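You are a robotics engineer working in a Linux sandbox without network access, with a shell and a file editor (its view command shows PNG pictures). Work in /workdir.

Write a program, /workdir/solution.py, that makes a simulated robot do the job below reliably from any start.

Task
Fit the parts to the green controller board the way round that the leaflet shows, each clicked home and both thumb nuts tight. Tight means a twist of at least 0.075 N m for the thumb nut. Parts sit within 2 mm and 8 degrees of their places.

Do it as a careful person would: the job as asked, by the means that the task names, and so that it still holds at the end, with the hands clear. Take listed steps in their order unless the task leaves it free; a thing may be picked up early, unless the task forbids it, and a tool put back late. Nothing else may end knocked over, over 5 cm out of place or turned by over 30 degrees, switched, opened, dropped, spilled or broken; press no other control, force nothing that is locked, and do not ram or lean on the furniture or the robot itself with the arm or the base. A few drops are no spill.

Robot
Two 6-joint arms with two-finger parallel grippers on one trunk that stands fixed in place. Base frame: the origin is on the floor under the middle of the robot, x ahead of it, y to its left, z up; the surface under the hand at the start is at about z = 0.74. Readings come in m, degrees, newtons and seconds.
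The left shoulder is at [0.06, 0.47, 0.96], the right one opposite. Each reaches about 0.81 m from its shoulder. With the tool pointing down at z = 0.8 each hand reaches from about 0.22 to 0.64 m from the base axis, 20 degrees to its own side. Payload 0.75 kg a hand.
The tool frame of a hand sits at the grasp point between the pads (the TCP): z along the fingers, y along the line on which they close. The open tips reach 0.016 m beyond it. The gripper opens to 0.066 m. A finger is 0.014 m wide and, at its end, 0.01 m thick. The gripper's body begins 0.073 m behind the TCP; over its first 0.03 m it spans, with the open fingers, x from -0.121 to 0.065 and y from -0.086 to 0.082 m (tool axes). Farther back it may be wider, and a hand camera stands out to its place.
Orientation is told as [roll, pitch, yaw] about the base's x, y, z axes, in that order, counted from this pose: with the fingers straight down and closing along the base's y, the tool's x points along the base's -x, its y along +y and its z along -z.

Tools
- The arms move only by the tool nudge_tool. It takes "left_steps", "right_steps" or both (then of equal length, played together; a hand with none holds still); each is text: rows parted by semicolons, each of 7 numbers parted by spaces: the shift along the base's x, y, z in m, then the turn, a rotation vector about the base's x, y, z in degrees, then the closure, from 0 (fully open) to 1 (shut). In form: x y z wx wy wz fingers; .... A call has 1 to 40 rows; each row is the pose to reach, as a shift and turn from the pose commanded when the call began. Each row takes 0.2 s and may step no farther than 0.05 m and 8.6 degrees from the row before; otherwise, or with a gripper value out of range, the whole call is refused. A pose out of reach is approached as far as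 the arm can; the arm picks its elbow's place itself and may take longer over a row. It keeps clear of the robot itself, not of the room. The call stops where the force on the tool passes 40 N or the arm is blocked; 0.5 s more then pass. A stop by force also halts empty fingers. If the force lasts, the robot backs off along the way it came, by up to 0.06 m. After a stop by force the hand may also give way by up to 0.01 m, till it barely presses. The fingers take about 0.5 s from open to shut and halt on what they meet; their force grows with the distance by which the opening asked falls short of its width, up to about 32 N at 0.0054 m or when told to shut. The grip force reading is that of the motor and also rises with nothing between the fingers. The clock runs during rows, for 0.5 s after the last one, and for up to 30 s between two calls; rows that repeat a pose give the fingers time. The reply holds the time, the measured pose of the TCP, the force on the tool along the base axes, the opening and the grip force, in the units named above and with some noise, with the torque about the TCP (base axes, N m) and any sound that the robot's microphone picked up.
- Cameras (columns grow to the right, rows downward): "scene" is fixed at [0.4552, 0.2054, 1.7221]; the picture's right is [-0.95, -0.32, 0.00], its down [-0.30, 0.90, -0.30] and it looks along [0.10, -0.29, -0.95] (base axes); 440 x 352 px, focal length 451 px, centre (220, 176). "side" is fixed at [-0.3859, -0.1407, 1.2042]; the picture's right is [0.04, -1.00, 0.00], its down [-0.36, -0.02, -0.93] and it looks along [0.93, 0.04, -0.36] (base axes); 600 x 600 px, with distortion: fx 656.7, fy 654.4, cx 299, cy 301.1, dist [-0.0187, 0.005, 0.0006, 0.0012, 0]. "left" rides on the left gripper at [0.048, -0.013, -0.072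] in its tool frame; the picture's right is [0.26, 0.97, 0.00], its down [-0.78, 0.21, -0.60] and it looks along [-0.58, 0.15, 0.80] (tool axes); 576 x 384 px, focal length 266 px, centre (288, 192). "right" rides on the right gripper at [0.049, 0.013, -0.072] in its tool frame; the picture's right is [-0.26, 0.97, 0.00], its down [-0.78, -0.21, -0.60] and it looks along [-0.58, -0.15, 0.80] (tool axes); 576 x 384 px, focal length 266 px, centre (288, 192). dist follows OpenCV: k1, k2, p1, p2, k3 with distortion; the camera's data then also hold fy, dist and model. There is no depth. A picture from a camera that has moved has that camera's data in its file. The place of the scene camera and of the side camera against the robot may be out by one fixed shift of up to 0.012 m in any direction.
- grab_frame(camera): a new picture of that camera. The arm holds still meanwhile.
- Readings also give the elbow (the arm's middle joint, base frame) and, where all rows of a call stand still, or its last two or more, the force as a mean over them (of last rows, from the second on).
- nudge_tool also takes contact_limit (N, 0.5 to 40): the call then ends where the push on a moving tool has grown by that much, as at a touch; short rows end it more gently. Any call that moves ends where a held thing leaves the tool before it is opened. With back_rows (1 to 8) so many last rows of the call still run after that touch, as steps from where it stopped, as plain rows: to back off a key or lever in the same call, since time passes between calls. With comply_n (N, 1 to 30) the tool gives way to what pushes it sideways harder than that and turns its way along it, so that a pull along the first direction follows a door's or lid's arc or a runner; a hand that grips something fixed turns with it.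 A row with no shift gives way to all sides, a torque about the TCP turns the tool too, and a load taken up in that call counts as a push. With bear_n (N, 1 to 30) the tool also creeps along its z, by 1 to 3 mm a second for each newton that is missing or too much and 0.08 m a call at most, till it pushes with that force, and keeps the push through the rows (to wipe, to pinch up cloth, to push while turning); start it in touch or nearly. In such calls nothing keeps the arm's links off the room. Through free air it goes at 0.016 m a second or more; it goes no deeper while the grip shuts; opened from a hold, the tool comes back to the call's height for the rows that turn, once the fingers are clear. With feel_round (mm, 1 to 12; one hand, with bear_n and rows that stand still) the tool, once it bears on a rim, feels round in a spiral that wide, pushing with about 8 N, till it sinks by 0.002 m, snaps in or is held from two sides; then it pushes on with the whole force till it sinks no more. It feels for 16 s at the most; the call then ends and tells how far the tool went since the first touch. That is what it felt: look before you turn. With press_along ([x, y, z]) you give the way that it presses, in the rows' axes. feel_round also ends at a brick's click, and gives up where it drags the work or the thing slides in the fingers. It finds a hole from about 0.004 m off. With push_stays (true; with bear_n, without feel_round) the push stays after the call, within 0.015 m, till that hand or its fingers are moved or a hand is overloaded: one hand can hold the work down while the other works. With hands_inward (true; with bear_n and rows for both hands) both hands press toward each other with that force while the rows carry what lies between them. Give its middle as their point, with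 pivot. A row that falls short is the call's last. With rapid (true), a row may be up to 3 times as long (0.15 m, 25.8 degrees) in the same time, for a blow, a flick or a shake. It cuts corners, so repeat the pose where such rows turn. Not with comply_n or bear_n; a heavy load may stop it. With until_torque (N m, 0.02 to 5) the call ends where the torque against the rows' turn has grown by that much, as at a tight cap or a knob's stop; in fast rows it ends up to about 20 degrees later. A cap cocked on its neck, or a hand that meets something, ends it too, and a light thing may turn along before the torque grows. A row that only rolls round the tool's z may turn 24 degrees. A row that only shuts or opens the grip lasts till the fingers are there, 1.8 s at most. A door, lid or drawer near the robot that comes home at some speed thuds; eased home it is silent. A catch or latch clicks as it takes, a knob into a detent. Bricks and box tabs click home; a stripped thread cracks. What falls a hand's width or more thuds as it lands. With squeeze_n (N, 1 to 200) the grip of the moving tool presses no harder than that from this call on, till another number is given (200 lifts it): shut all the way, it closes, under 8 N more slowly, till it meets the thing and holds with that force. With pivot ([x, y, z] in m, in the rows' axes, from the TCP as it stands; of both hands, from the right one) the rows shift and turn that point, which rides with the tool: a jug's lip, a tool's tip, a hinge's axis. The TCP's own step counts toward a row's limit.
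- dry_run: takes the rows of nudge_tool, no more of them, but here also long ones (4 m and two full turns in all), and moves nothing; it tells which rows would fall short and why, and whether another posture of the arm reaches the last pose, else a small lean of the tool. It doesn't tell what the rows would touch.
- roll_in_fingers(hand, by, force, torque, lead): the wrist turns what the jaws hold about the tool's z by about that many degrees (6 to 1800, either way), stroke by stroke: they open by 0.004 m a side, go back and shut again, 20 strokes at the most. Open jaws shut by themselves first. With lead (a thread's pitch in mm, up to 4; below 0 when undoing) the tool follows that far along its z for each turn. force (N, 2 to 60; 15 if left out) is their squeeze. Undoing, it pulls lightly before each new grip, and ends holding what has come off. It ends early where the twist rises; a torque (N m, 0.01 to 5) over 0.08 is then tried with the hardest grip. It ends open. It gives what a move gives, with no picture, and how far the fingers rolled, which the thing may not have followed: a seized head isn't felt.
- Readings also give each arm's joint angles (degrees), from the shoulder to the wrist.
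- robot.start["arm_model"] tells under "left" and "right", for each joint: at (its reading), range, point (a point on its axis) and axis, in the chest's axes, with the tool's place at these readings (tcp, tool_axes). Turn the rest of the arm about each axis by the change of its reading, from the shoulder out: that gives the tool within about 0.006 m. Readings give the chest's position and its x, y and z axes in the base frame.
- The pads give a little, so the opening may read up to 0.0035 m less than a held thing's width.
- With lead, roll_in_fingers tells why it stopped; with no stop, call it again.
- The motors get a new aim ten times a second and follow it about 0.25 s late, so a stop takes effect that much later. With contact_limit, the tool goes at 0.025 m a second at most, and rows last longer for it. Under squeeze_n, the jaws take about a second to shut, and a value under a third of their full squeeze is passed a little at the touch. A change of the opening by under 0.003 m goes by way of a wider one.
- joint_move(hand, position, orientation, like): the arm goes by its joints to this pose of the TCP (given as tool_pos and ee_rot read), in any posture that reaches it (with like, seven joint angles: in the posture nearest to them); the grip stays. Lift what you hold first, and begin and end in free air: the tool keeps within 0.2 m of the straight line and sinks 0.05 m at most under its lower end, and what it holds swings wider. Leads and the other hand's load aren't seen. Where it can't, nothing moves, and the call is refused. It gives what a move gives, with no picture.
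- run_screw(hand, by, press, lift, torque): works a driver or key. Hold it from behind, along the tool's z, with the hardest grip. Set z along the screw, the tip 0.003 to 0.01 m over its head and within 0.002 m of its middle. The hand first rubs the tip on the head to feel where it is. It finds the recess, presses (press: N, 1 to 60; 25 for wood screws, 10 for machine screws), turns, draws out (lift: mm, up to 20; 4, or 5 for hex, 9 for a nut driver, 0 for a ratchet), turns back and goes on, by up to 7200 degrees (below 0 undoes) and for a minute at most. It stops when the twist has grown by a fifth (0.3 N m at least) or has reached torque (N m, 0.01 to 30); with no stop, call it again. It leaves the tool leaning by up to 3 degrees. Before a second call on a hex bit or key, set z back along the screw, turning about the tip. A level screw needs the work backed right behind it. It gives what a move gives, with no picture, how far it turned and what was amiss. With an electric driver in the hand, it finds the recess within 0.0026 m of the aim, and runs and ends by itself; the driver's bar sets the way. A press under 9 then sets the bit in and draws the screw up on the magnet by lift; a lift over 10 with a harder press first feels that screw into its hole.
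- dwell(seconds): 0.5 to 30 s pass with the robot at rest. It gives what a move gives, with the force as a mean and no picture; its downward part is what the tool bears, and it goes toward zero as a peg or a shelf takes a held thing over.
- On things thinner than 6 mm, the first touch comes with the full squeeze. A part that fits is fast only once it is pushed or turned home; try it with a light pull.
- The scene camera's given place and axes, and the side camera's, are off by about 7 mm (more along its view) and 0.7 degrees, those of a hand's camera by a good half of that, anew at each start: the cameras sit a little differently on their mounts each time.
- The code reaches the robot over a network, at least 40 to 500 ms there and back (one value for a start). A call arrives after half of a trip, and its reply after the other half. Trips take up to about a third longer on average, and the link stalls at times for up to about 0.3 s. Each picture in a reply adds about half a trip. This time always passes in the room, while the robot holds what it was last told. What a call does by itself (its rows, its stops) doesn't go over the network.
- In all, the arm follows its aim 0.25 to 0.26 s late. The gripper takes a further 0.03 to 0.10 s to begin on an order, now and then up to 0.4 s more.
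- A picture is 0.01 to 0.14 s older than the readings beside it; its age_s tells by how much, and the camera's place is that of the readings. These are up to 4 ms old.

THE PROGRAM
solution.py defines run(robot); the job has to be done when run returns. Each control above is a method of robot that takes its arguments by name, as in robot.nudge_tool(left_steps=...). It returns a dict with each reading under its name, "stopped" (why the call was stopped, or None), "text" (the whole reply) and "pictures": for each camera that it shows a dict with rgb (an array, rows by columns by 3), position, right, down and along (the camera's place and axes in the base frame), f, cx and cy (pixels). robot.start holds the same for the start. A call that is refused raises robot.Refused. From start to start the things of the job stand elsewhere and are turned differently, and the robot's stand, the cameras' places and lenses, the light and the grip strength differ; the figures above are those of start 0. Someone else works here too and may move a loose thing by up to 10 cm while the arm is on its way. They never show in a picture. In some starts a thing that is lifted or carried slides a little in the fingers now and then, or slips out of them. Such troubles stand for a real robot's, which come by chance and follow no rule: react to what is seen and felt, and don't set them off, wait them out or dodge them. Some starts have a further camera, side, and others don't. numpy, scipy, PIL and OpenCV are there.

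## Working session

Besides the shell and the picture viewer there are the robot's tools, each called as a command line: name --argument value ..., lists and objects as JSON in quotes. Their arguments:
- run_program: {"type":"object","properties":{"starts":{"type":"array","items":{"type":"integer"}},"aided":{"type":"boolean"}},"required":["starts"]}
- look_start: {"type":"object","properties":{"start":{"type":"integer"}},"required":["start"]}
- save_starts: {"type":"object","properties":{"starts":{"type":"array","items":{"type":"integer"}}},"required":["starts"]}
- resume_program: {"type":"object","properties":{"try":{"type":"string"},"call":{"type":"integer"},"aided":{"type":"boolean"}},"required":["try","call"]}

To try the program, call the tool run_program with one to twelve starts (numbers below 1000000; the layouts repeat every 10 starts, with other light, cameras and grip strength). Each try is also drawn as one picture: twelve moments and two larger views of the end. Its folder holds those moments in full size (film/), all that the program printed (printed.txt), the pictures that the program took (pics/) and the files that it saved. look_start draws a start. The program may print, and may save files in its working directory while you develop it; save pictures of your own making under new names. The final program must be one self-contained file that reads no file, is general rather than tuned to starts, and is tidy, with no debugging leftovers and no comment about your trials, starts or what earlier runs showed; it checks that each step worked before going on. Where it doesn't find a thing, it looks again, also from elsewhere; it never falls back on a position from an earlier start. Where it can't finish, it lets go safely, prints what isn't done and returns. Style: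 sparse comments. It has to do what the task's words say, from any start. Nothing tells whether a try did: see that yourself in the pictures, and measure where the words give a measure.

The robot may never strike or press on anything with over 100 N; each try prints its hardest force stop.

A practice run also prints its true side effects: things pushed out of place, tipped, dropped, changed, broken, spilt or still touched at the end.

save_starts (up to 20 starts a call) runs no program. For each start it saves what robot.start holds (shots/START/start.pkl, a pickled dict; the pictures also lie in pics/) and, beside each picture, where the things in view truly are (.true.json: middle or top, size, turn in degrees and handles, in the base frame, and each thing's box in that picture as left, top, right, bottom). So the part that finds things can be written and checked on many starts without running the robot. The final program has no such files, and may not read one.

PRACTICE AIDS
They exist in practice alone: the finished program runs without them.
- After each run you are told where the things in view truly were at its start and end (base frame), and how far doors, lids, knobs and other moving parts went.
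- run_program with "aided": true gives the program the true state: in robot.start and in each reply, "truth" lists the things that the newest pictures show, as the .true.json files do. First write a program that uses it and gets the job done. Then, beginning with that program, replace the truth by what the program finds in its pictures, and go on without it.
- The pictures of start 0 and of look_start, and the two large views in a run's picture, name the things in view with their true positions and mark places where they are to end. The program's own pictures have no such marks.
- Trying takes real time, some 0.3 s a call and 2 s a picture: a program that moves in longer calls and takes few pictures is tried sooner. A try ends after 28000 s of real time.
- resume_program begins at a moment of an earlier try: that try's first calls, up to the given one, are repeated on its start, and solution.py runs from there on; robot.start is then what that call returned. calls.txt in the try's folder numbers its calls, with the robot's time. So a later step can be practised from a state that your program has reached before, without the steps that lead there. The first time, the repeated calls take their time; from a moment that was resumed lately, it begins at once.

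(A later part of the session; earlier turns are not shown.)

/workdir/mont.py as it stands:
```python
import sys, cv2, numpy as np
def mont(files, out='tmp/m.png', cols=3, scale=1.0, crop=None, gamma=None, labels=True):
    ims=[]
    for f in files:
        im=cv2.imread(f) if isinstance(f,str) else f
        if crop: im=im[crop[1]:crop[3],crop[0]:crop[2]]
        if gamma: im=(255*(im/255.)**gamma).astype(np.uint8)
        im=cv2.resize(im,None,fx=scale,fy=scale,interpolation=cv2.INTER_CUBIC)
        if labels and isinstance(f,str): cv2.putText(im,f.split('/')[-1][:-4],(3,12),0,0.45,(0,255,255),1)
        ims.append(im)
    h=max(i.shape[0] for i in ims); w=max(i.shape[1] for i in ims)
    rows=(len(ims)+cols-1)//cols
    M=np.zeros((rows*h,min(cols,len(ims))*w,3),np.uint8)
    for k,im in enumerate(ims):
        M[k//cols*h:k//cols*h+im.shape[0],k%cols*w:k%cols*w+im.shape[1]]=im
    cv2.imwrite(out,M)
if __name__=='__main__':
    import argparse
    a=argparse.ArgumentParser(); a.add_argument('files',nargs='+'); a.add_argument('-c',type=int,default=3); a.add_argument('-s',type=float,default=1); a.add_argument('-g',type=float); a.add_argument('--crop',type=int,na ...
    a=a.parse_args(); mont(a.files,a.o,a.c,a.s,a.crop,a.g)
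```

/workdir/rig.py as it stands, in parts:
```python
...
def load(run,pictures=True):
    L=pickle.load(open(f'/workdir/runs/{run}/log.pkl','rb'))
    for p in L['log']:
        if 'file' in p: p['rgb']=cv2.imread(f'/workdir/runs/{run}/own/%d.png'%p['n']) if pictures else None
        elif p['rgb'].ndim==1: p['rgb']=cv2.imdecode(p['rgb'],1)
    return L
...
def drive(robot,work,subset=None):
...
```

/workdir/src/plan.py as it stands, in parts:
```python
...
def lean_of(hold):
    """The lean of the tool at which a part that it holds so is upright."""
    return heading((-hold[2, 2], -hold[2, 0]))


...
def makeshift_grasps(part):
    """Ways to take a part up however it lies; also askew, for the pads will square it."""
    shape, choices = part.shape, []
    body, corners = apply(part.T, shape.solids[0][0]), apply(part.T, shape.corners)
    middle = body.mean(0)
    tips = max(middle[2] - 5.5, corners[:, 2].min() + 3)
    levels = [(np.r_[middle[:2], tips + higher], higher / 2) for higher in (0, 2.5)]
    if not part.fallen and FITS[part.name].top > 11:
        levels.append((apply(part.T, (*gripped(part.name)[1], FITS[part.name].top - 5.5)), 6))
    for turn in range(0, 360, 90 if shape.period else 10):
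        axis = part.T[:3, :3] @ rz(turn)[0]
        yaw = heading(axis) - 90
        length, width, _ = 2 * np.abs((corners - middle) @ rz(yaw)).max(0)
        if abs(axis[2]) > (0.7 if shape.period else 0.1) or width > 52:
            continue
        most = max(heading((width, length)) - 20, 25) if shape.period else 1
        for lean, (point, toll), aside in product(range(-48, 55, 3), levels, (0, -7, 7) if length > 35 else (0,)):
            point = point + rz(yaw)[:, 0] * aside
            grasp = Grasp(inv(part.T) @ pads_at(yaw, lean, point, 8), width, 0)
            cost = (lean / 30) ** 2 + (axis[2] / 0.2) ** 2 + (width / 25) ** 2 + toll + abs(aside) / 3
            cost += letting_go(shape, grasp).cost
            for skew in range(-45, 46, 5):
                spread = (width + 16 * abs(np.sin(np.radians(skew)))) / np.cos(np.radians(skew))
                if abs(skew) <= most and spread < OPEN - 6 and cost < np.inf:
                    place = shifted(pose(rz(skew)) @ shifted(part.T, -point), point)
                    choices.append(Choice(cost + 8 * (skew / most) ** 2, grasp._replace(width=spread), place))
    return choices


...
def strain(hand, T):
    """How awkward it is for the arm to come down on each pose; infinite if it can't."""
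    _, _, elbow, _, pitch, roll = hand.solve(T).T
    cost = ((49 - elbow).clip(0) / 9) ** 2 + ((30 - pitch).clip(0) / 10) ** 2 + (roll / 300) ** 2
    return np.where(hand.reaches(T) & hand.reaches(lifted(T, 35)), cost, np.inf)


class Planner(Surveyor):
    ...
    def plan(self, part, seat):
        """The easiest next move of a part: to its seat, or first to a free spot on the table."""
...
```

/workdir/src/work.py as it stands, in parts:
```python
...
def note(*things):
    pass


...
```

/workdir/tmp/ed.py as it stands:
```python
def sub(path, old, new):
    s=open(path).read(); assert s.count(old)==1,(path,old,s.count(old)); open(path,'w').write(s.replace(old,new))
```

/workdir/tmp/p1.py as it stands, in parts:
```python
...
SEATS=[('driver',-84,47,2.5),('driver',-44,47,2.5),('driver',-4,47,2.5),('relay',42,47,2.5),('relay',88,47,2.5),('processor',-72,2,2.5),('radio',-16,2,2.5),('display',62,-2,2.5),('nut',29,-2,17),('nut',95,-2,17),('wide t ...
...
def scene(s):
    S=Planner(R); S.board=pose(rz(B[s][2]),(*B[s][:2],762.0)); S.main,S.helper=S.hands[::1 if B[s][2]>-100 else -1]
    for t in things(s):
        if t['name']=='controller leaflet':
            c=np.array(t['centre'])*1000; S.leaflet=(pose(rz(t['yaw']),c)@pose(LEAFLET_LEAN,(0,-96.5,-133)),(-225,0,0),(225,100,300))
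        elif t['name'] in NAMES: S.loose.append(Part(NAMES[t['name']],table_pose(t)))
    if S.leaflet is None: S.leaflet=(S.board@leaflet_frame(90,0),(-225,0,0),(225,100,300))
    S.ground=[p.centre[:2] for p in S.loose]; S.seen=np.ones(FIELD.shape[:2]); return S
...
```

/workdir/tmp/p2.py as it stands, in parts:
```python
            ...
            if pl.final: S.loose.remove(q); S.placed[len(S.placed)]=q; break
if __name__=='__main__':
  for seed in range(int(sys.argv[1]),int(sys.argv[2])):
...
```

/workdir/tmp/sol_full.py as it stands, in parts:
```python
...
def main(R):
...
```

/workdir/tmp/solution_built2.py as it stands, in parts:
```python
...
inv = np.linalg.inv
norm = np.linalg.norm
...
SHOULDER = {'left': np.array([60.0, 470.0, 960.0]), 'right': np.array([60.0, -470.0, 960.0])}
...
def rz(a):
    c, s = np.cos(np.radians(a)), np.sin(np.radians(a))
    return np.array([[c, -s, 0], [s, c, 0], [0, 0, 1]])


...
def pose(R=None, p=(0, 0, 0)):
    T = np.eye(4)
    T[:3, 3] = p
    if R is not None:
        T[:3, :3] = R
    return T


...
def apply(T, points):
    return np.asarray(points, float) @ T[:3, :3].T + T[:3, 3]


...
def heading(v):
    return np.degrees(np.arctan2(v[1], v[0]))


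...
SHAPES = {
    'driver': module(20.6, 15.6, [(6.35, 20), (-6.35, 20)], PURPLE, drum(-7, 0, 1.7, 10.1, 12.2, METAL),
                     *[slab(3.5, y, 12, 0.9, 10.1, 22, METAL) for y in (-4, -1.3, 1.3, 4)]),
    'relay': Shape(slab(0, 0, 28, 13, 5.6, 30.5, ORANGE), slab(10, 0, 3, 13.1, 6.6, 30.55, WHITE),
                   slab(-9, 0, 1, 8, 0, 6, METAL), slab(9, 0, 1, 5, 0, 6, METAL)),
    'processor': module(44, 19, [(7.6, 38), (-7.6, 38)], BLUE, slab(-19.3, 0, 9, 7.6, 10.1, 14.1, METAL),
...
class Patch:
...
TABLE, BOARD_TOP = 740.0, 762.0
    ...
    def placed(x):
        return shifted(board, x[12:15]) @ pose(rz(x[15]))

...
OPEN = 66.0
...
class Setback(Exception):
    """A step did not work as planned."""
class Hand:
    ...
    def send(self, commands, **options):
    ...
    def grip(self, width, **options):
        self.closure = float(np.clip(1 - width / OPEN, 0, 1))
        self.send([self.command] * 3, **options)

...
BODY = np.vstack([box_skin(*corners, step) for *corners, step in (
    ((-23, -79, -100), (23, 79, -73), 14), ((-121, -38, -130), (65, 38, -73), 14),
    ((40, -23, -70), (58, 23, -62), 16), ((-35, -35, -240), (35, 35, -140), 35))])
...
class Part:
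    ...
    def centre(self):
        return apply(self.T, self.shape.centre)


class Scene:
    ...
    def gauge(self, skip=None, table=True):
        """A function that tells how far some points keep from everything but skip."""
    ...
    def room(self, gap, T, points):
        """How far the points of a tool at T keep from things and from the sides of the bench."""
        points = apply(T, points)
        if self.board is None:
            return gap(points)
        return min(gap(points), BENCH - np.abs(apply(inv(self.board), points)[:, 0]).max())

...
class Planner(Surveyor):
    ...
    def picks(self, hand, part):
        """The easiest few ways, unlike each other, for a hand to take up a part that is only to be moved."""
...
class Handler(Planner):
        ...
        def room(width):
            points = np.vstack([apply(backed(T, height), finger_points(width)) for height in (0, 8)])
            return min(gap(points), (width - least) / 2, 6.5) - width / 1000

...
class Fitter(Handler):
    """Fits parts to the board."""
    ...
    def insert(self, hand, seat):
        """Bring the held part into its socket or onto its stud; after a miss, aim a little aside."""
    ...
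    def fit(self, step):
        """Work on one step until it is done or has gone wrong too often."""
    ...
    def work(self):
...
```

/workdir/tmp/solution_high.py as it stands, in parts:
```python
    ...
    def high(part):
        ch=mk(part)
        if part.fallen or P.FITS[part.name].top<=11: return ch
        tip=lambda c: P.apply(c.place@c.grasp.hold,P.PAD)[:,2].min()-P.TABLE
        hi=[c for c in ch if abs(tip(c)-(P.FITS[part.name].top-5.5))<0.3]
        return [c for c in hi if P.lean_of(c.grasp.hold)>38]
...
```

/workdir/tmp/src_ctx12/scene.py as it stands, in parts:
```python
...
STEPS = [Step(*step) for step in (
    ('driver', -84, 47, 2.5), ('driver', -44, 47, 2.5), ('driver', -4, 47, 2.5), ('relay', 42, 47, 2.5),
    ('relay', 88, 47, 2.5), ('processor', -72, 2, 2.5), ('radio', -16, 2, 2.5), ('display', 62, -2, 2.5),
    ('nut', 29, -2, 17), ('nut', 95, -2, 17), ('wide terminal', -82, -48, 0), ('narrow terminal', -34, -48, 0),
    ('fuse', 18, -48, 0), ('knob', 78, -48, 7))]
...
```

View /workdir/tmp/m.png

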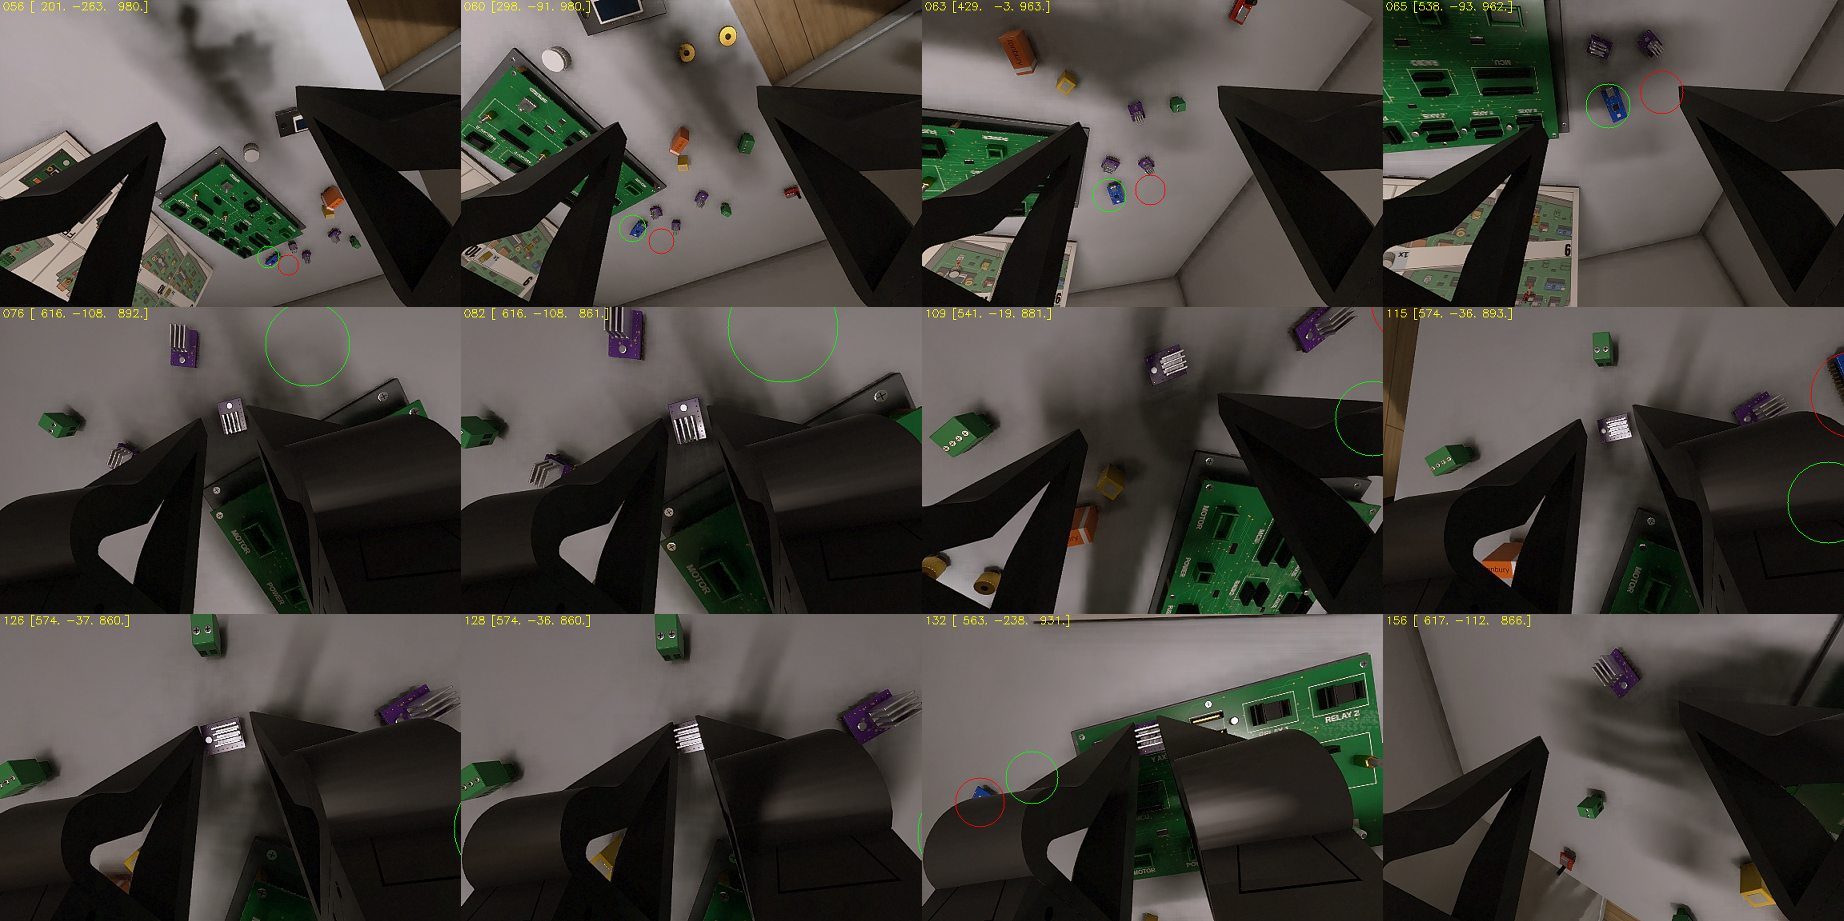

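```bash
cd /workdir && cat > tmp/p4.py <<'E'
"""moves of up to 10 cm on the real layouts: is there still a way to take the part up?"""
import sys; sys.path.insert(0,'/workdir'); sys.path.insert(0,'/workdir/tmp')
from p2 import *
def state(s,i):
    S=scene(s); P=S.loose[i]; k=max(j for j,t in enumerate(SEATS) if t[0]==P.name)
    for n,*p in SEATS[:k]:
        c=[q for q in S.loose if q.name==n and q is not P]
        if c: S.loose.remove(c[0]); S.placed[len(S.placed)]=Part(n,S.board@pose(None,p))
    return S,P
def cases(K=12):
    rng=np.random.default_rng(1); out=[]; total=0
    for s in range(10):
        S=scene(s)
        for i,P in enumerate(S.loose):
            r=norm(P.shape.high[:2]-P.shape.low[:2])/2; k=0
            while k<K:
                a=rng.uniform(0,360); p=P.T[:2,3]+rz(a)[:2,0]*rng.uniform(45,100); x,y,_=apply(inv(S.board),(*p,762))
                if max(abs(x)-118,abs(y)-76)<r+5 or p[0]<176+r or y>60 or y<-275 or x<-330: continue
                if any(norm(p-o.centre[:2])<r+norm(o.shape.high[:2]-o.shape.low[:2])/2+5 for o in S.loose if o is not P): continue
                k+=1; total+=1; yaw=heading(P.T[:3,0])+rng.uniform(-90,90)
                d=min(norm(p-SHOULDER[h][:2]) for h in SHOULDER)
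                if d>670 or p[0]<240: out.append((s,i,p,yaw,d))
    return out,total
if __name__=='__main__':
    C,total=cases(); half=int(sys.argv[1]); print('total',total,'risky',len(C))
    for j,(s,i,p,yaw,d) in enumerate(C):
        if j%2!=half or p[0]<240: continue
        S,P=state(s,i); P.T=pose(rz(yaw),(*p,TABLE))
        ok=any(S.picks(h,P) for h in sorted(S.hands,key=lambda h:norm(p-SHOULDER[h.side][:2])) if norm(p-SHOULDER[h.side][:2])<790)
        print(j,s,P.name.replace(' ','_'),*p.round(),round(yaw),round(d),round(norm(p)),int(ok),flush=True)
E
export OMP_NUM_THREADS=1; time (timeout 280 python tmp/p4.py 0 > tmp/p4a.out & timeout 280 python tmp/p4.py 1 > tmp/p4b.out; wait); head -1 tmp/p4a.out; cat tmp/p4a.out tmp/p4b.out | grep -v total | awk '{n++; if($9==0){f++; if($8<=711) g++}} END{print n,"far cases;",f,"unreachable;",g,"of them within 711 of the base axis"}'; cat tmp/p4a.out tmp/p4b.out | awk '$9==0 && $8<=711' | sort -k7n
```

```text
total 1680 risky 239
190 far cases; 62 unreachable; 47 of them within 711 of the base axis
44 1 radio 684.0 -125.0 -108 713 696 0
40 1 radio 691.0 -127.0 -118 718 702 0
227 9 processor 678.0 74.0 -128 734 682 0
166 6 display 644.0 24.0 -116 735 644 0
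193 8 driver 635.0 12.0 -2 735 635 0
233 9 processor 694.0 99.0 -99 735 701 0
67 2 driver 685.0 -83.0 59 736 690 0
22 0 fuse 647.0 -19.0 -187 740 647 0
16 0 processor 653.0 -26.0 81 741 654 0
65 2 driver 691.0 -83.0 62 741 696 0
92 2 nut 656.0 30.0 -54 741 656 0
200 8 processor 689.0 -77.0 3 742 693 0
177 8 driver 686.0 -70.0 -104 743 690 0
212 8 narrow_terminal 652.0 19.0 50 744 652 0
189 8 driver 645.0 -9.0 -70 745 645 0
198 8 processor 703.0 -95.0 -91 745 710 0
11 0 processor 670.0 41.0 6 746 672 0
13 0 processor 671.0 42.0 17 746 673 0
173 8 driver 673.0 -46.0 -104 746 675 0
197 8 processor 687.0 -63.0 -23 747 690 0
74 2 driver 649.0 -9.0 -75 747 649 0
109 3 processor 657.0 17.0 87 749 657 0
179 8 driver 647.0 -1.0 32 751 647 0
93 2 nut 658.0 -16.0 -159 751 658 0
163 6 display 673.0 33.0 -112 752 673 0
236 9 processor 674.0 34.0 -217 753 675 0
91 2 nut 671.0 -30.0 -157 753 671 0
170 8 driver 669.0 -25.0 -78 754 669 0
174 8 driver 700.0 -68.0 -135 756 703 0
62 2 driver 705.0 -76.0 117 756 709 0
10 0 processor 689.0 45.0 69 759 690 0
201 8 processor 684.0 -37.0 32 759 685 0
175 8 driver 687.0 -38.0 -188 761 688 0
195 8 processor 708.0 -70.0 33 761 711 0
199 8 processor 689.0 -37.0 -58 763 690 0
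46 1 radio 663.0 -2.0 -83 763 663 0
204 8 processor 690.0 -39.0 48 764 692 0
208 8 narrow_terminal 663.0 -0.0 46 764 663 0
66 2 driver 705.0 -60.0 17 764 707 0
108 3 processor 678.0 -16.0 119 767 678 0
61 2 driver 697.0 -43.0 137 767 698 0
12 0 processor 692.0 23.0 -21 774 692 0
111 3 processor 699.0 -31.0 2 775 699 0
188 8 driver 680.0 -3.0 54 776 680 0
9 0 processor 695.0 7.0 119 786 695 0
107 3 processor 702.0 -11.0 29 789 702 0
186 8 driver 702.0 -9.0 -45 790 702 0
real	1m57.833s
user	3m45.940s
sys	0m0.731s
```

```bash
cd /workdir && cp -r src tmp/src_built2 && python - <<'E'
import sys; sys.path.insert(0,'tmp')
from ed import sub
sub('src/plan.py','''        for lean, (point, toll), aside in product(range(-48, 55, 3), levels, (0, -7, 7) if length > 35 else (0,)):
            point = point + rz(yaw)[:, 0] * aside
''','''        ways = list(product(range(-48, 55, 3), levels, (0, -7, 7) if length > 35 else (0,)))
        if shape.period and not part.fallen:  # at the edge of the arm's reach, the near end has to do
            ways += [(lean, (point, toll + 15), -share * length * np.sign(lean)) for share in (0.27, 0.42)
                     for lean in (-48, -45, -42, *range(39, 58, 3)) for point, toll in levels[:2]]
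        for lean, (point, toll), aside in ways:
            point = point + rz(yaw)[:, 0] * aside
''')
E
cat > tmp/p5.py <<'E'
import sys; sys.path.insert(0,'/workdir'); sys.path.insert(0,'/workdir/tmp')
from p4 import *
bad={int(l.split()[0]) for f in 'ab' for l in open(f'tmp/p4{f}.out') if not l.startswith('total') and l.split()[8]=='0' and int(l.split()[6])<766}
C,_=cases(); half=int(sys.argv[1])
for k,j in enumerate(sorted(bad)):
    if k%2!=half: continue
    s,i,p,yaw,d=C[j]; S,P=state(s,i); P.T=pose(rz(yaw),(*p,TABLE))
    ps=[c for h in S.hands if norm(p-SHOULDER[h.side][:2])<790 for c in S.picks(h,P)]
    why=''
    if not ps:
        ch=makeshift_grasps(P); tools=np.array([c.place@c.grasp.hold for c in ch]); gap=S.gauge(P)
        ok=[T for h in S.hands for T in tools[strain(h,tools)<np.inf]]
        why='reach' if not ok else 'body %.1f'%max(S.room(gap,T,BODY) for T in ok[:200])
    print(j,s,P.name.replace(' ','_'),*p.round(),round(yaw),round(d),int(bool(ps)),why or '%.0f lean %.0f'%(ps[0].cost,lean_of(ps[0].grasp.hold)),flush=True)
E
export OMP_NUM_THREADS=1; (python tmp/p5.py 0 > tmp/p5a.out & python tmp/p5.py 1 > tmp/p5b.out; wait); cat tmp/p5a.out tmp/p5b.out | sort -k7n
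```

```text
44 1 radio 684.0 -125.0 -108 713 0 body -1.2
40 1 radio 691.0 -127.0 -118 718 0 body -4.7
227 9 processor 678.0 74.0 -128 734 1 26 lean 48
166 6 display 644.0 24.0 -116 735 0 body -7.7
193 8 driver 635.0 12.0 -2 735 1 29 lean 51
233 9 processor 694.0 99.0 -99 735 1 28 lean 48
67 2 driver 685.0 -83.0 59 736 0 body 0.5
22 0 fuse 647.0 -19.0 -187 740 0 reach
16 0 processor 653.0 -26.0 81 741 1 34 lean 48
65 2 driver 691.0 -83.0 62 741 0 body 0.9
92 2 nut 656.0 30.0 -54 741 0 reach
149 6 driver 718.0 129.0 192 742 0 reach
200 8 processor 689.0 -77.0 3 742 1 36 lean 45
177 8 driver 686.0 -70.0 -104 743 0 reach
212 8 narrow_terminal 652.0 19.0 50 744 0 reach
189 8 driver 645.0 -9.0 -70 745 0 reach
198 8 processor 703.0 -95.0 -91 745 0 reach
11 0 processor 670.0 41.0 6 746 1 37 lean 51
13 0 processor 671.0 42.0 17 746 0 reach
173 8 driver 673.0 -46.0 -104 746 0 reach
197 8 processor 687.0 -63.0 -23 747 0 reach
74 2 driver 649.0 -9.0 -75 747 0 reach
68 2 driver 709.0 -99.0 92 748 0 reach
109 3 processor 657.0 17.0 87 749 0 reach
39 1 radio 710.0 -96.0 -134 750 0 reach
179 8 driver 647.0 -1.0 32 751 0 reach
93 2 nut 658.0 -16.0 -159 751 0 reach
163 6 display 673.0 33.0 -112 752 0 reach
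236 9 processor 674.0 34.0 -217 753 1 30 lean 51
91 2 nut 671.0 -30.0 -157 753 0 reach
170 8 driver 669.0 -25.0 -78 754 0 reach
196 8 processor 715.0 -96.0 -96 754 0 reach
206 8 processor 719.0 -102.0 -108 755 0 reach
174 8 driver 700.0 -68.0 -135 756 0 reach
62 2 driver 705.0 -76.0 117 756 0 reach
10 0 processor 689.0 45.0 69 759 0 reach
201 8 processor 684.0 -37.0 32 759 0 reach
202 8 processor 712.0 -82.0 30 759 0 reach
41 1 radio 719.0 -92.0 -122 760 0 reach
175 8 driver 687.0 -38.0 -188 761 0 reach
195 8 processor 708.0 -70.0 33 761 0 reach
203 8 processor 723.0 -94.0 -65 762 0 reach
199 8 processor 689.0 -37.0 -58 763 0 reach
46 1 radio 663.0 -2.0 -83 763 0 reach
204 8 processor 690.0 -39.0 48 764 0 reach
208 8 narrow_terminal 663.0 -0.0 46 764 0 reach
66 2 driver 705.0 -60.0 17 764 0 reach
```

```bash
cd /workdir && cp tmp/src_built2/plan.py src/plan.py && python build.py tmp/check.py && cmp tmp/check.py solution.py && echo src_equals_solution; cat tmp/solution_drops.py; ls runs/041_start300; for r in 033_start103 034_start106 034_start116; do echo == $r; grep -A14 LOST runs/$r/notes.txt | cut -c1-120; done
```

```text
2032 lines
src_equals_solution
import sys,os; sys.path.insert(0,'/workdir')
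from rig import *
import work
from work import *
START=int(os.getcwd().split('start')[-1])
DROPS={77:[0,3,12,13],79:[5,6,10,11]}
def run(robot):
    if START not in DROPS: return drive(robot,work)
    bring=Fitter.bring; once=set()
    def dropping(S,hand,place,most=np.inf):
        if hand.load.name not in once:
            once.add(hand.load.name)
            if len(once)%2==0: bring(S,hand,place)
            hand.grip(OPEN); hand.send([hand.command]*5); hand.grip(0); work.note('DROP',hand.load.name)
            raise Setback('test drop')
        return bring(S,hand,place,most)
    Fitter.bring=dropping
    drive(robot,work,DROPS[START])
calls.txt
film
film.png
pics
printed.txt
solution.py
== 033_start103
376 LOST
398 inspect processor 429 0.59 [0.1 -0.9 1.3] 172 [595.2 -15.7 747.3]
400 plan processor right False 205 -130 [595.2 -15.7 747.3]
405   sight 494 0.79 [-2.0 0.0 0.5]
409   down [-1.0 -0.5 -1.5] 12
410   sight 370 0.75 [-1.0 -0.3 0.3]
411   width -6.47 13 14
412   hand 156 0.43 -2.80
415   hand 15 0.44 0.30
419   set down [0.6 1.0 1.8]
437 inspect processor 503 0.62 [0.1 -0.1 -1.2] 0.00 [308.6 -73.0 747.0]
437 plan processor right True 0.64 -0.00 [308.6 -73.0 747.0]
442   sight 701 0.72 [0.2 -0.2 -0.3]
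456   down [-0.2 0.5 -0.4] 0.04
457   sight 558 0.64 [-0.4 -0.0 -0.0]
== 034_start106
578 LOST
597 inspect nut 217 0.54 [-0.8 -0.5 -0.4] 0.00 [521.6 124.0 746.6]
597 plan nut left False 16 3.00 [521.6 124.0 746.6]
602   sight 243 0.59 [0.0 -0.2 0.0]
606   down [-0.7 0.4 -1.3] -1.33
607   sight 238 0.55 [-0.6 0.2 0.0]
608   width -1.24 -1.15 0.00
609   hand 188 0.48 -0.10
612   hand 132 0.49 0.20
616   set down [0.8 -0.6 1.2]
631 inspect nut 246 0.60 [0.6 -0.5 40.0] 0.00 [426.7 -11.1 746.6]
631 plan nut right True 1.00 3.00 [426.7 -11.1 746.6]
634   sight 251 0.63 [0.2 0.0 0.0]
638   down [-0.1 -0.5 -1.1] -0.34
639   sight 249 0.56 [-0.4 0.2 0.0]
== 034_start116
628 LOST
646 inspect nut 233 0.61 [9.8 -0.9 0.0] 0.00 [561.2 -174.9 785.4]
646 plan nut right False 9.56 6.00 [561.2 -174.9 785.4]
650   sight 268 0.76 [0.2 0.2 0.0]
654   down [-0.3 0.2 0.8] 40
655   sight 248 0.71 [-0.2 0.0 0.0]
656   width -1.04 40 0.00
657   hand 182 0.59 0.10
660   hand 134 0.26 1.70
660 SLID 3.10
664   set down [0.1 -0.1 -1.3]
680 inspect nut 161 0.55 [1.6 3.2 -0.0] 0.00 [360.5 -279.4 746.6]
680 plan nut right True 1.04 3.00 [360.5 -279.4 746.6]
683   sight 261 0.67 [-0.2 0.0 0.0]
687   down [0.5 0.2 0.2] -0.24
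```

```bash
cd /workdir && cat > tmp/q3.py <<'E'
import numpy as np
# true end places from run 041's report (mm): the 14 seats in the leaflet's order
R={300:[(605,-201),(577,-229),(549,-257),(517,-290),(484,-322),(566,-176),(526,-217),(467,-269),(491,-246),(444,-292),(536,-134),(502,-168),(466,-205),(424,-248)],
301:[(605,-201),(578,-228),(549,-257),(516,-289),(484,-322),(566,-176),(525,-217),(467,-269),(491,-246),(444,-292),(536,-134),(502,-168),(466,-205),(424,-248)],
302:[(606,-200),(577,-229),(549,-257),(517,-290),(484,-322),(566,-177),(526,-217),(467,-269),(491,-246),(444,-292),(536,-134),(502,-168),(466,-205),(424,-248)],
303:[(571,-165),(542,-194),(513,-222),(481,-254),(449,-287),(531,-141),(491,-181),(433,-234),(456,-210),(409,-257),(501,-98),(467,-132),(431,-170),(389,-212)],
304:[(570,287),(570,247),(570,206),(570,161),(570,115),(525,276),(525,219),(521,141),(521,174),(521,108),(474,285),(473,236),(475,185),(475,124)],
305:[(570,287),(570,246),(570,206),(570,160),(570,115),(525,276),(525,219),(521,140),(521,174),(521,107),(473,284),(473,236),(475,185),(475,124)],
306:[(676,-130),(648,-158),(620,-187),(587,-219),(554,-251),(636,-106),(596,-146),(539,-198),(562,-175),(515,-222),(607,-63),(573,-97),(537,-135),(495,-177)],
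307:[(570,286),(570,246),(570,206),(569,161),(570,115),(525,276),(525,218),(521,141),(521,174),(521,108),(473,285),(473,237),(475,185),(475,125)],
309:[(641,-166),(612,-194),(584,-222),(552,-254),(519,-287),(601,-141),(561,-181),(503,-234),(526,-210),(480,-257),(571,-98),(537,-132),(502,-170),(459,-213)]}
import sys; sys.path.insert(0,'src')
from scene import *
want=np.array([np.array(s[1:3])+SHAPES[s.name].centre[:2] for s in STEPS])
for k,p in R.items():
    M=rz(-90 if k%10 in(4,5,7) else -135)[:2,:2]; q=np.array(p)@M; e=q-want; e-=e[[8,9,13]].mean(0)
    print(k,'worst miss %.1f mm (%s)'%(norm(e,axis=1).max(),STEPS[norm(e,axis=1).argmax()].name))
E
python tmp/q3.py; python - <<'E'
import sys; sys.path.insert(0,'/workdir')
import cv2
from mont import mont
mont([cv2.imread(f'runs/041_start{s}/film.png')[600:,640:] for s in (300,303,304,306,307,309)],cols=3,scale=1.0)
E
```

```text
300 worst miss 0.9 mm (narrow terminal)
301 worst miss 1.1 mm (driver)
302 worst miss 0.9 mm (narrow terminal)
303 worst miss 1.1 mm (driver)
304 worst miss 1.1 mm (wide terminal)
305 worst miss 0.8 mm (processor)
306 worst miss 1.0 mm (relay)
307 worst miss 1.0 mm (driver)
309 worst miss 0.9 mm (driver)
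```

View /workdir/tmp/m.png

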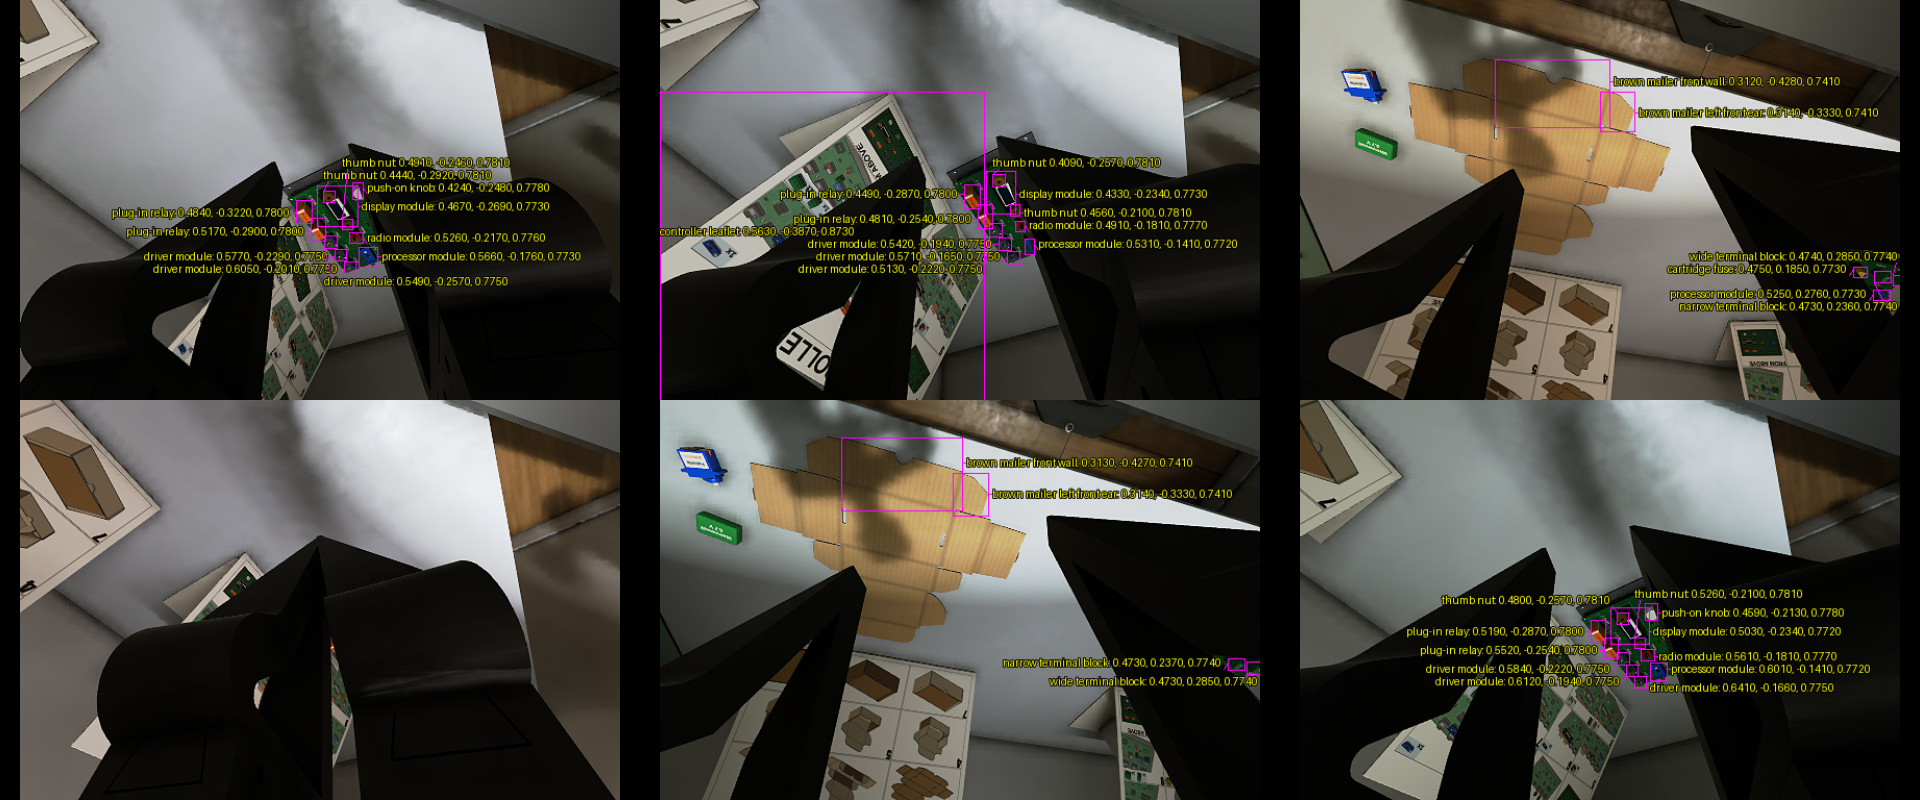

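```bash
cd /workdir && cat > tmp/solution_drops2.py <<'E'
import sys,os; sys.path.insert(0,'/workdir')
from rig import *
import work
from work import *
START=int(os.getcwd().split('start')[-1])
DROPS={310:[0,3,12,13],314:[5,6,10,11],319:[0,3,7,10],317:[6,11,12,13]}
def run(robot):
    bring=Fitter.bring; once=set(); tried=set(); fit=Fitter.fit
    def dropping(S,hand,place,most=np.inf):
        if hand.load.name not in once:
            once.add(hand.load.name)
            if (len(once)+(START>315))%2==0: bring(S,hand,place)
            hand.grip(OPEN); hand.send([hand.command]*5); hand.grip(0); work.note('DROP',hand.load.name)
            raise Setback('test drop')
        return bring(S,hand,place,most)
    class Enough(BaseException): pass
    fetch=Fitter.fetch; since={}
    def capped(S,step):
        if S.main.robot.n-since[step]>260: raise Enough()
        return fetch(S,step)
    def single(S,step):
        if step in tried: return
        tried.add(step); since[step]=S.main.robot.n
        try: fit(S,step)
        except Enough: work.note('GIVEN UP')
    Fitter.bring=dropping; Fitter.fit=single; Fitter.fetch=capped
    import io,contextlib
    with contextlib.redirect_stdout(io.StringIO()): drive(robot,work,DROPS[START])
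E
cp tmp/solution_drops2.py solution.py
```

```text
(no output)
```

run_program --starts '[310,314,319,317]' --aided true

```text
start 310: the program ran to its end; ended at 1275 s after 643 calls; force stops 0; side effects: none; picture: runs/042_start310/film.png
truly, at the start (base frame, m): driver module middle [0.571, -0.091, 0.751], turned 170.0 degrees; driver module middle [0.4, -0.215, 0.751], turned 17.0 degrees; driver module middle [0.532, 0.009, 0.751], turned 62.0 degrees; plug-in relay middle [0.337, -0.103, 0.755], turned 34.0 degrees; plug-in relay middle [0.285, -0.196, 0.755], turned -133.0 degrees; processor module middle [0.626, 0.021, 0.747], turned 58.0 degrees; radio module middle [0.453, -0.097, 0.751], turned -53.0 degrees; wide terminal block middle [0.386, -0.139, 0.751], turned -17.0 degrees; narrow terminal block middle [0.412, -0.175, 0.751], turned -173.0 degrees; cartridge fuse middle [0.582, -0.01, 0.751], turned -142.0 degrees; display module middle [0.348, -0.352, 0.748], turned 67.0 degrees; thumb nut middle [0.561, 0.048, 0.746], turned 69.0 degrees; thumb nut middle [0.396, -0.019, 0.746], turned 129.0 degrees; push-on knob middle [0.405, -0.068, 0.748], turned -83.0 degrees
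truly, at the end (base frame, m): driver module middle [0.571, -0.091, 0.751], turned 170.0 degrees; driver module middle [0.402, -0.213, 0.751], turned 17.0 degrees; driver module middle [0.606, -0.201, 0.775], turned -135.0 degrees; plug-in relay middle [0.516, -0.29, 0.78], turned -135.0 degrees; plug-in relay middle [0.556, -0.305, 0.755], turned -147.0 degrees; processor module middle [0.626, 0.021, 0.747], turned 58.0 degrees; radio module middle [0.453, -0.097, 0.751], turned -53.0 degrees; wide terminal block middle [0.386, -0.139, 0.751], turned -17.0 degrees; narrow terminal block middle [0.412, -0.175, 0.751], turned -173.0 degrees; cartridge fuse middle [0.466, -0.206, 0.773], turned -136.0 degrees; display module middle [0.348, -0.352, 0.748], turned 67.0 degrees; thumb nut middle [0.561, 0.048, 0.746], turned 69.0 degrees; thumb nut middle [0.396, -0.019, 0.746], turned 129.0 degrees; push-on knob middle [0.38, -0.222, 0.75], turned -13.0 degrees
truly, parts that move: brown mailer left lid wing turns from 90 (shut) to 0 (open) degrees: 0 at the start, 0 to 0 on the way, 0 at the end; brown mailer left inner wall turns from 90 (shut) to 0 (open) degrees: -0 at the start, -0 to -0 on the way, -0 at the end

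start 314: the program ran to its end; ended at 1407 s after 593 calls; force stops 0; side effects: none; picture: runs/042_start314/film.png
truly, at the start (base frame, m): driver module middle [0.318, 0.096, 0.751], turned -118.0 degrees; driver module middle [0.33, 0.391, 0.751], turned -133.0 degrees; driver module middle [0.319, 0.344, 0.751], turned -28.0 degrees; plug-in relay middle [0.53, -0.057, 0.755], turned 58.0 degrees; plug-in relay middle [0.298, 0.139, 0.755], turned -89.0 degrees; processor module middle [0.509, 0.485, 0.747], turned 77.0 degrees; radio module middle [0.388, 0.323, 0.751], turned -112.0 degrees; wide terminal block middle [0.421, 0.377, 0.751], turned 121.0 degrees; narrow terminal block middle [0.424, 0.449, 0.751], turned 81.0 degrees; cartridge fuse middle [0.406, 0.274, 0.751], turned -26.0 degrees; display module middle [0.382, 0.022, 0.748], turned -146.0 degrees; thumb nut middle [0.368, 0.156, 0.746], turned 97.0 degrees; thumb nut middle [0.361, 0.277, 0.746], turned 177.0 degrees; push-on knob middle [0.395, 0.113, 0.748], turned -9.0 degrees; brown mailer left inner wall middle [0.385, -0.264, 0.741], turned to -0.0 degrees (shut 90.0, open 0.0); brown mailer left wall top middle [0.385, -0.293, 0.741], turned to -0.0 degrees (shut 90.0, open 0.0)
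truly, at the end (base frame, m): driver module middle [0.318, 0.096, 0.751], turned -118.0 degrees; driver module middle [0.33, 0.391, 0.751], turned -133.0 degrees; driver module middle [0.319, 0.344, 0.751], turned -28.0 degrees; plug-in relay middle [0.53, -0.057, 0.755], turned 58.0 degrees; plug-in relay middle [0.298, 0.139, 0.755], turned -89.0 degrees; processor module middle [0.525, 0.275, 0.772], turned -90.0 degrees; radio module middle [0.525, 0.218, 0.777], turned -90.0 degrees; wide terminal block middle [0.473, 0.285, 0.774], turned -90.0 degrees; narrow terminal block middle [0.458, 0.214, 0.767], turned 10.0 degrees; cartridge fuse middle [0.406, 0.274, 0.751], turned -26.0 degrees; display module middle [0.382, 0.022, 0.748], turned -146.0 degrees; thumb nut middle [0.368, 0.156, 0.746], turned 97.0 degrees; thumb nut middle [0.361, 0.277, 0.746], turned 177.0 degrees; push-on knob middle [0.395, 0.113, 0.748], turned -9.0 degrees; brown mailer left front ear middle [0.314, -0.333, 0.741], turned to -0.0 degrees (shut 90.0, open 0.0); brown mailer front wall middle [0.312, -0.428, 0.741], turned to 0.0 degrees (shut 90.0, open 0.0)
truly, parts that move: brown mailer left inner wall turns from 90 (shut) to 0 (open) degrees: -0 at the start, -0 to -0 on the way, -0 at the end; brown mailer left wall top turns from 90 (shut) to 0 (open) degrees: -0 at the start, -0 to -0 on the way, -0 at the end; brown mailer left front ear turns from 90 (shut) to 0 (open) degrees: -0 at the start, -0 to -0 on the way, -0 at the end; brown mailer front wall turns from 90 (shut) to 0 (open) degrees: 0 at the start, 0 to 0 on the way, 0 at the end; brown mailer left outer wall turns from 90 (shut) to 0 (open) degrees: -0 at the start, -0 to -0 on the way, -0 at the end

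start 319: the program ran to its end; ended at 1079 s after 513 calls; force stops 0; side effects: none; picture: runs/042_start319/film.png
truly, at the start (base frame, m): driver module middle [0.552, 0.095, 0.751], turned 176.0 degrees; driver module middle [0.393, -0.105, 0.751], turned 28.0 degrees; driver module middle [0.407, -0.04, 0.751], turned 172.0 degrees; plug-in relay middle [0.37, -0.263, 0.755], turned -21.0 degrees; plug-in relay middle [0.564, -0.058, 0.755], turned -117.0 degrees; processor module middle [0.613, 0.089, 0.747], turned -128.0 degrees; radio module middle [0.309, -0.073, 0.751], turned 27.0 degrees; wide terminal block middle [0.406, -0.181, 0.751], turned -114.0 degrees; narrow terminal block middle [0.396, 0.018, 0.751], turned -106.0 degrees; cartridge fuse middle [0.324, -0.185, 0.751], turned -41.0 degrees; display module middle [0.513, 0.016, 0.748], turned 132.0 degrees; thumb nut middle [0.452, -0.328, 0.746], turned 53.0 degrees; thumb nut middle [0.441, -0.136, 0.746], turned -133.0 degrees; push-on knob middle [0.352, -0.306, 0.748], turned 166.0 degrees; controller leaflet middle [0.705, -0.347, 0.873], turned -138.0 degrees
truly, at the end (base frame, m): driver module middle [0.646, -0.16, 0.788], turned -135.0 degrees; driver module middle [0.457, -0.058, 0.751], turned 31.0 degrees; driver module middle [0.641, -0.165, 0.776], turned -135.0 degrees; plug-in relay middle [0.378, -0.247, 0.746], turned -50.0 degrees; plug-in relay middle [0.552, -0.254, 0.78], turned -136.0 degrees; processor module middle [0.613, 0.089, 0.747], turned -128.0 degrees; radio module middle [0.303, -0.077, 0.751], turned 24.0 degrees; wide terminal block middle [0.571, -0.098, 0.774], turned -135.0 degrees; narrow terminal block middle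 [0.396, 0.018, 0.751], turned -106.0 degrees; cartridge fuse middle [0.324, -0.185, 0.751], turned -41.0 degrees; display module middle [0.503, -0.234, 0.773], turned -134.0 degrees; thumb nut middle [0.452, -0.328, 0.746], turned 53.0 degrees; thumb nut middle [0.441, -0.136, 0.746], turned -133.0 degrees; push-on knob middle [0.352, -0.306, 0.748], turned 166.0 degrees
truly, parts that move: brown mailer left inner wall turns from 90 (shut) to 0 (open) degrees: -0 at the start, -0 to -0 on the way, -0 at the end; brown mailer left outer wall turns from 90 (shut) to 0 (open) degrees: -0 at the start, -0 to -0 on the way, -0 at the end

start 317: the program ran to its end; ended at 1045 s after 519 calls; force stops 0; side effects: none; picture: runs/042_start317/film.png
truly, at the start (base frame, m): driver module middle [0.335, 0.351, 0.751], turned -75.0 degrees; driver module middle [0.308, 0.491, 0.751], turned 144.0 degrees; driver module middle [0.306, 0.228, 0.751], turned -169.0 degrees; plug-in relay middle [0.367, 0.165, 0.755], turned -47.0 degrees; plug-in relay middle [0.379, 0.231, 0.755], turned -110.0 degrees; processor module middle [0.441, 0.433, 0.747], turned -24.0 degrees; radio module middle [0.347, 0.286, 0.751], turned -98.0 degrees; wide terminal block middle [0.422, 0.071, 0.751], turned 99.0 degrees; narrow terminal block middle [0.307, 0.186, 0.751], turned 85.0 degrees; cartridge fuse middle [0.363, 0.024, 0.751], turned -94.0 degrees; display module middle [0.53, 0.474, 0.748], turned -57.0 degrees; thumb nut middle [0.372, 0.34, 0.746], turned -3.0 degrees; thumb nut middle [0.467, -0.061, 0.746], turned -40.0 degrees; push-on knob middle [0.308, 0.115, 0.748], turned -8.0 degrees; brown mailer left inner wall middle [0.385,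 -0.263, 0.741], turned to -0.0 degrees (shut 90.0, open 0.0); brown mailer left wall top middle [0.385, -0.292, 0.741], turned to -0.0 degrees (shut 90.0, open 0.0)
truly, at the end (base frame, m): driver module middle [0.335, 0.351, 0.751], turned -75.0 degrees; driver module middle [0.308, 0.491, 0.751], turned 144.0 degrees; driver module middle [0.306, 0.228, 0.751], turned -169.0 degrees; plug-in relay middle [0.367, 0.165, 0.755], turned -47.0 degrees; plug-in relay middle [0.379, 0.231, 0.755], turned -110.0 degrees; processor module middle [0.441, 0.433, 0.747], turned -24.0 degrees; radio module middle [0.525, 0.212, 0.78], turned -90.0 degrees; wide terminal block middle [0.422, 0.071, 0.751], turned 99.0 degrees; narrow terminal block middle [0.473, 0.237, 0.774], turned -90.0 degrees; cartridge fuse middle [0.475, 0.185, 0.774], turned -90.0 degrees; display module middle [0.53, 0.474, 0.748], turned -57.0 degrees; thumb nut middle [0.372, 0.34, 0.746], turned -3.0 degrees; thumb nut middle [0.467, -0.061, 0.746], turned -40.0 degrees; push-on knob middle [0.475, 0.125, 0.778], turned -16.0 degrees; brown mailer left front ear middle [0.314, -0.333, 0.741], turned to -0.0 degrees (shut 90.0, open 0.0); brown mailer front wall middle [0.313, -0.427, 0.741], turned to 0.0 degrees (shut 90.0, open 0.0)
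truly, parts that move: brown mailer left inner wall turns from 90 (shut) to 0 (open) degrees: -0 at the start, -0 to -0 on the way, -0 at the end; brown mailer left wall top turns from 90 (shut) to 0 (open) degrees: -0 at the start, -0 to -0 on the way, -0 at the end; brown mailer left front ear turns from 90 (shut) to 0 (open) degrees: -0 at the start, -0 to -0 on the way, -0 at the end; brown mailer front wall turns from 90 (shut) to 0 (open) degrees: 0 at the start, 0 to 0 on the way, 0 at the end; brown mailer left outer wall turns from 90 (shut) to 0 (open) degrees: -0 at the start, -0 to -0 on the way, -0 at the end
```

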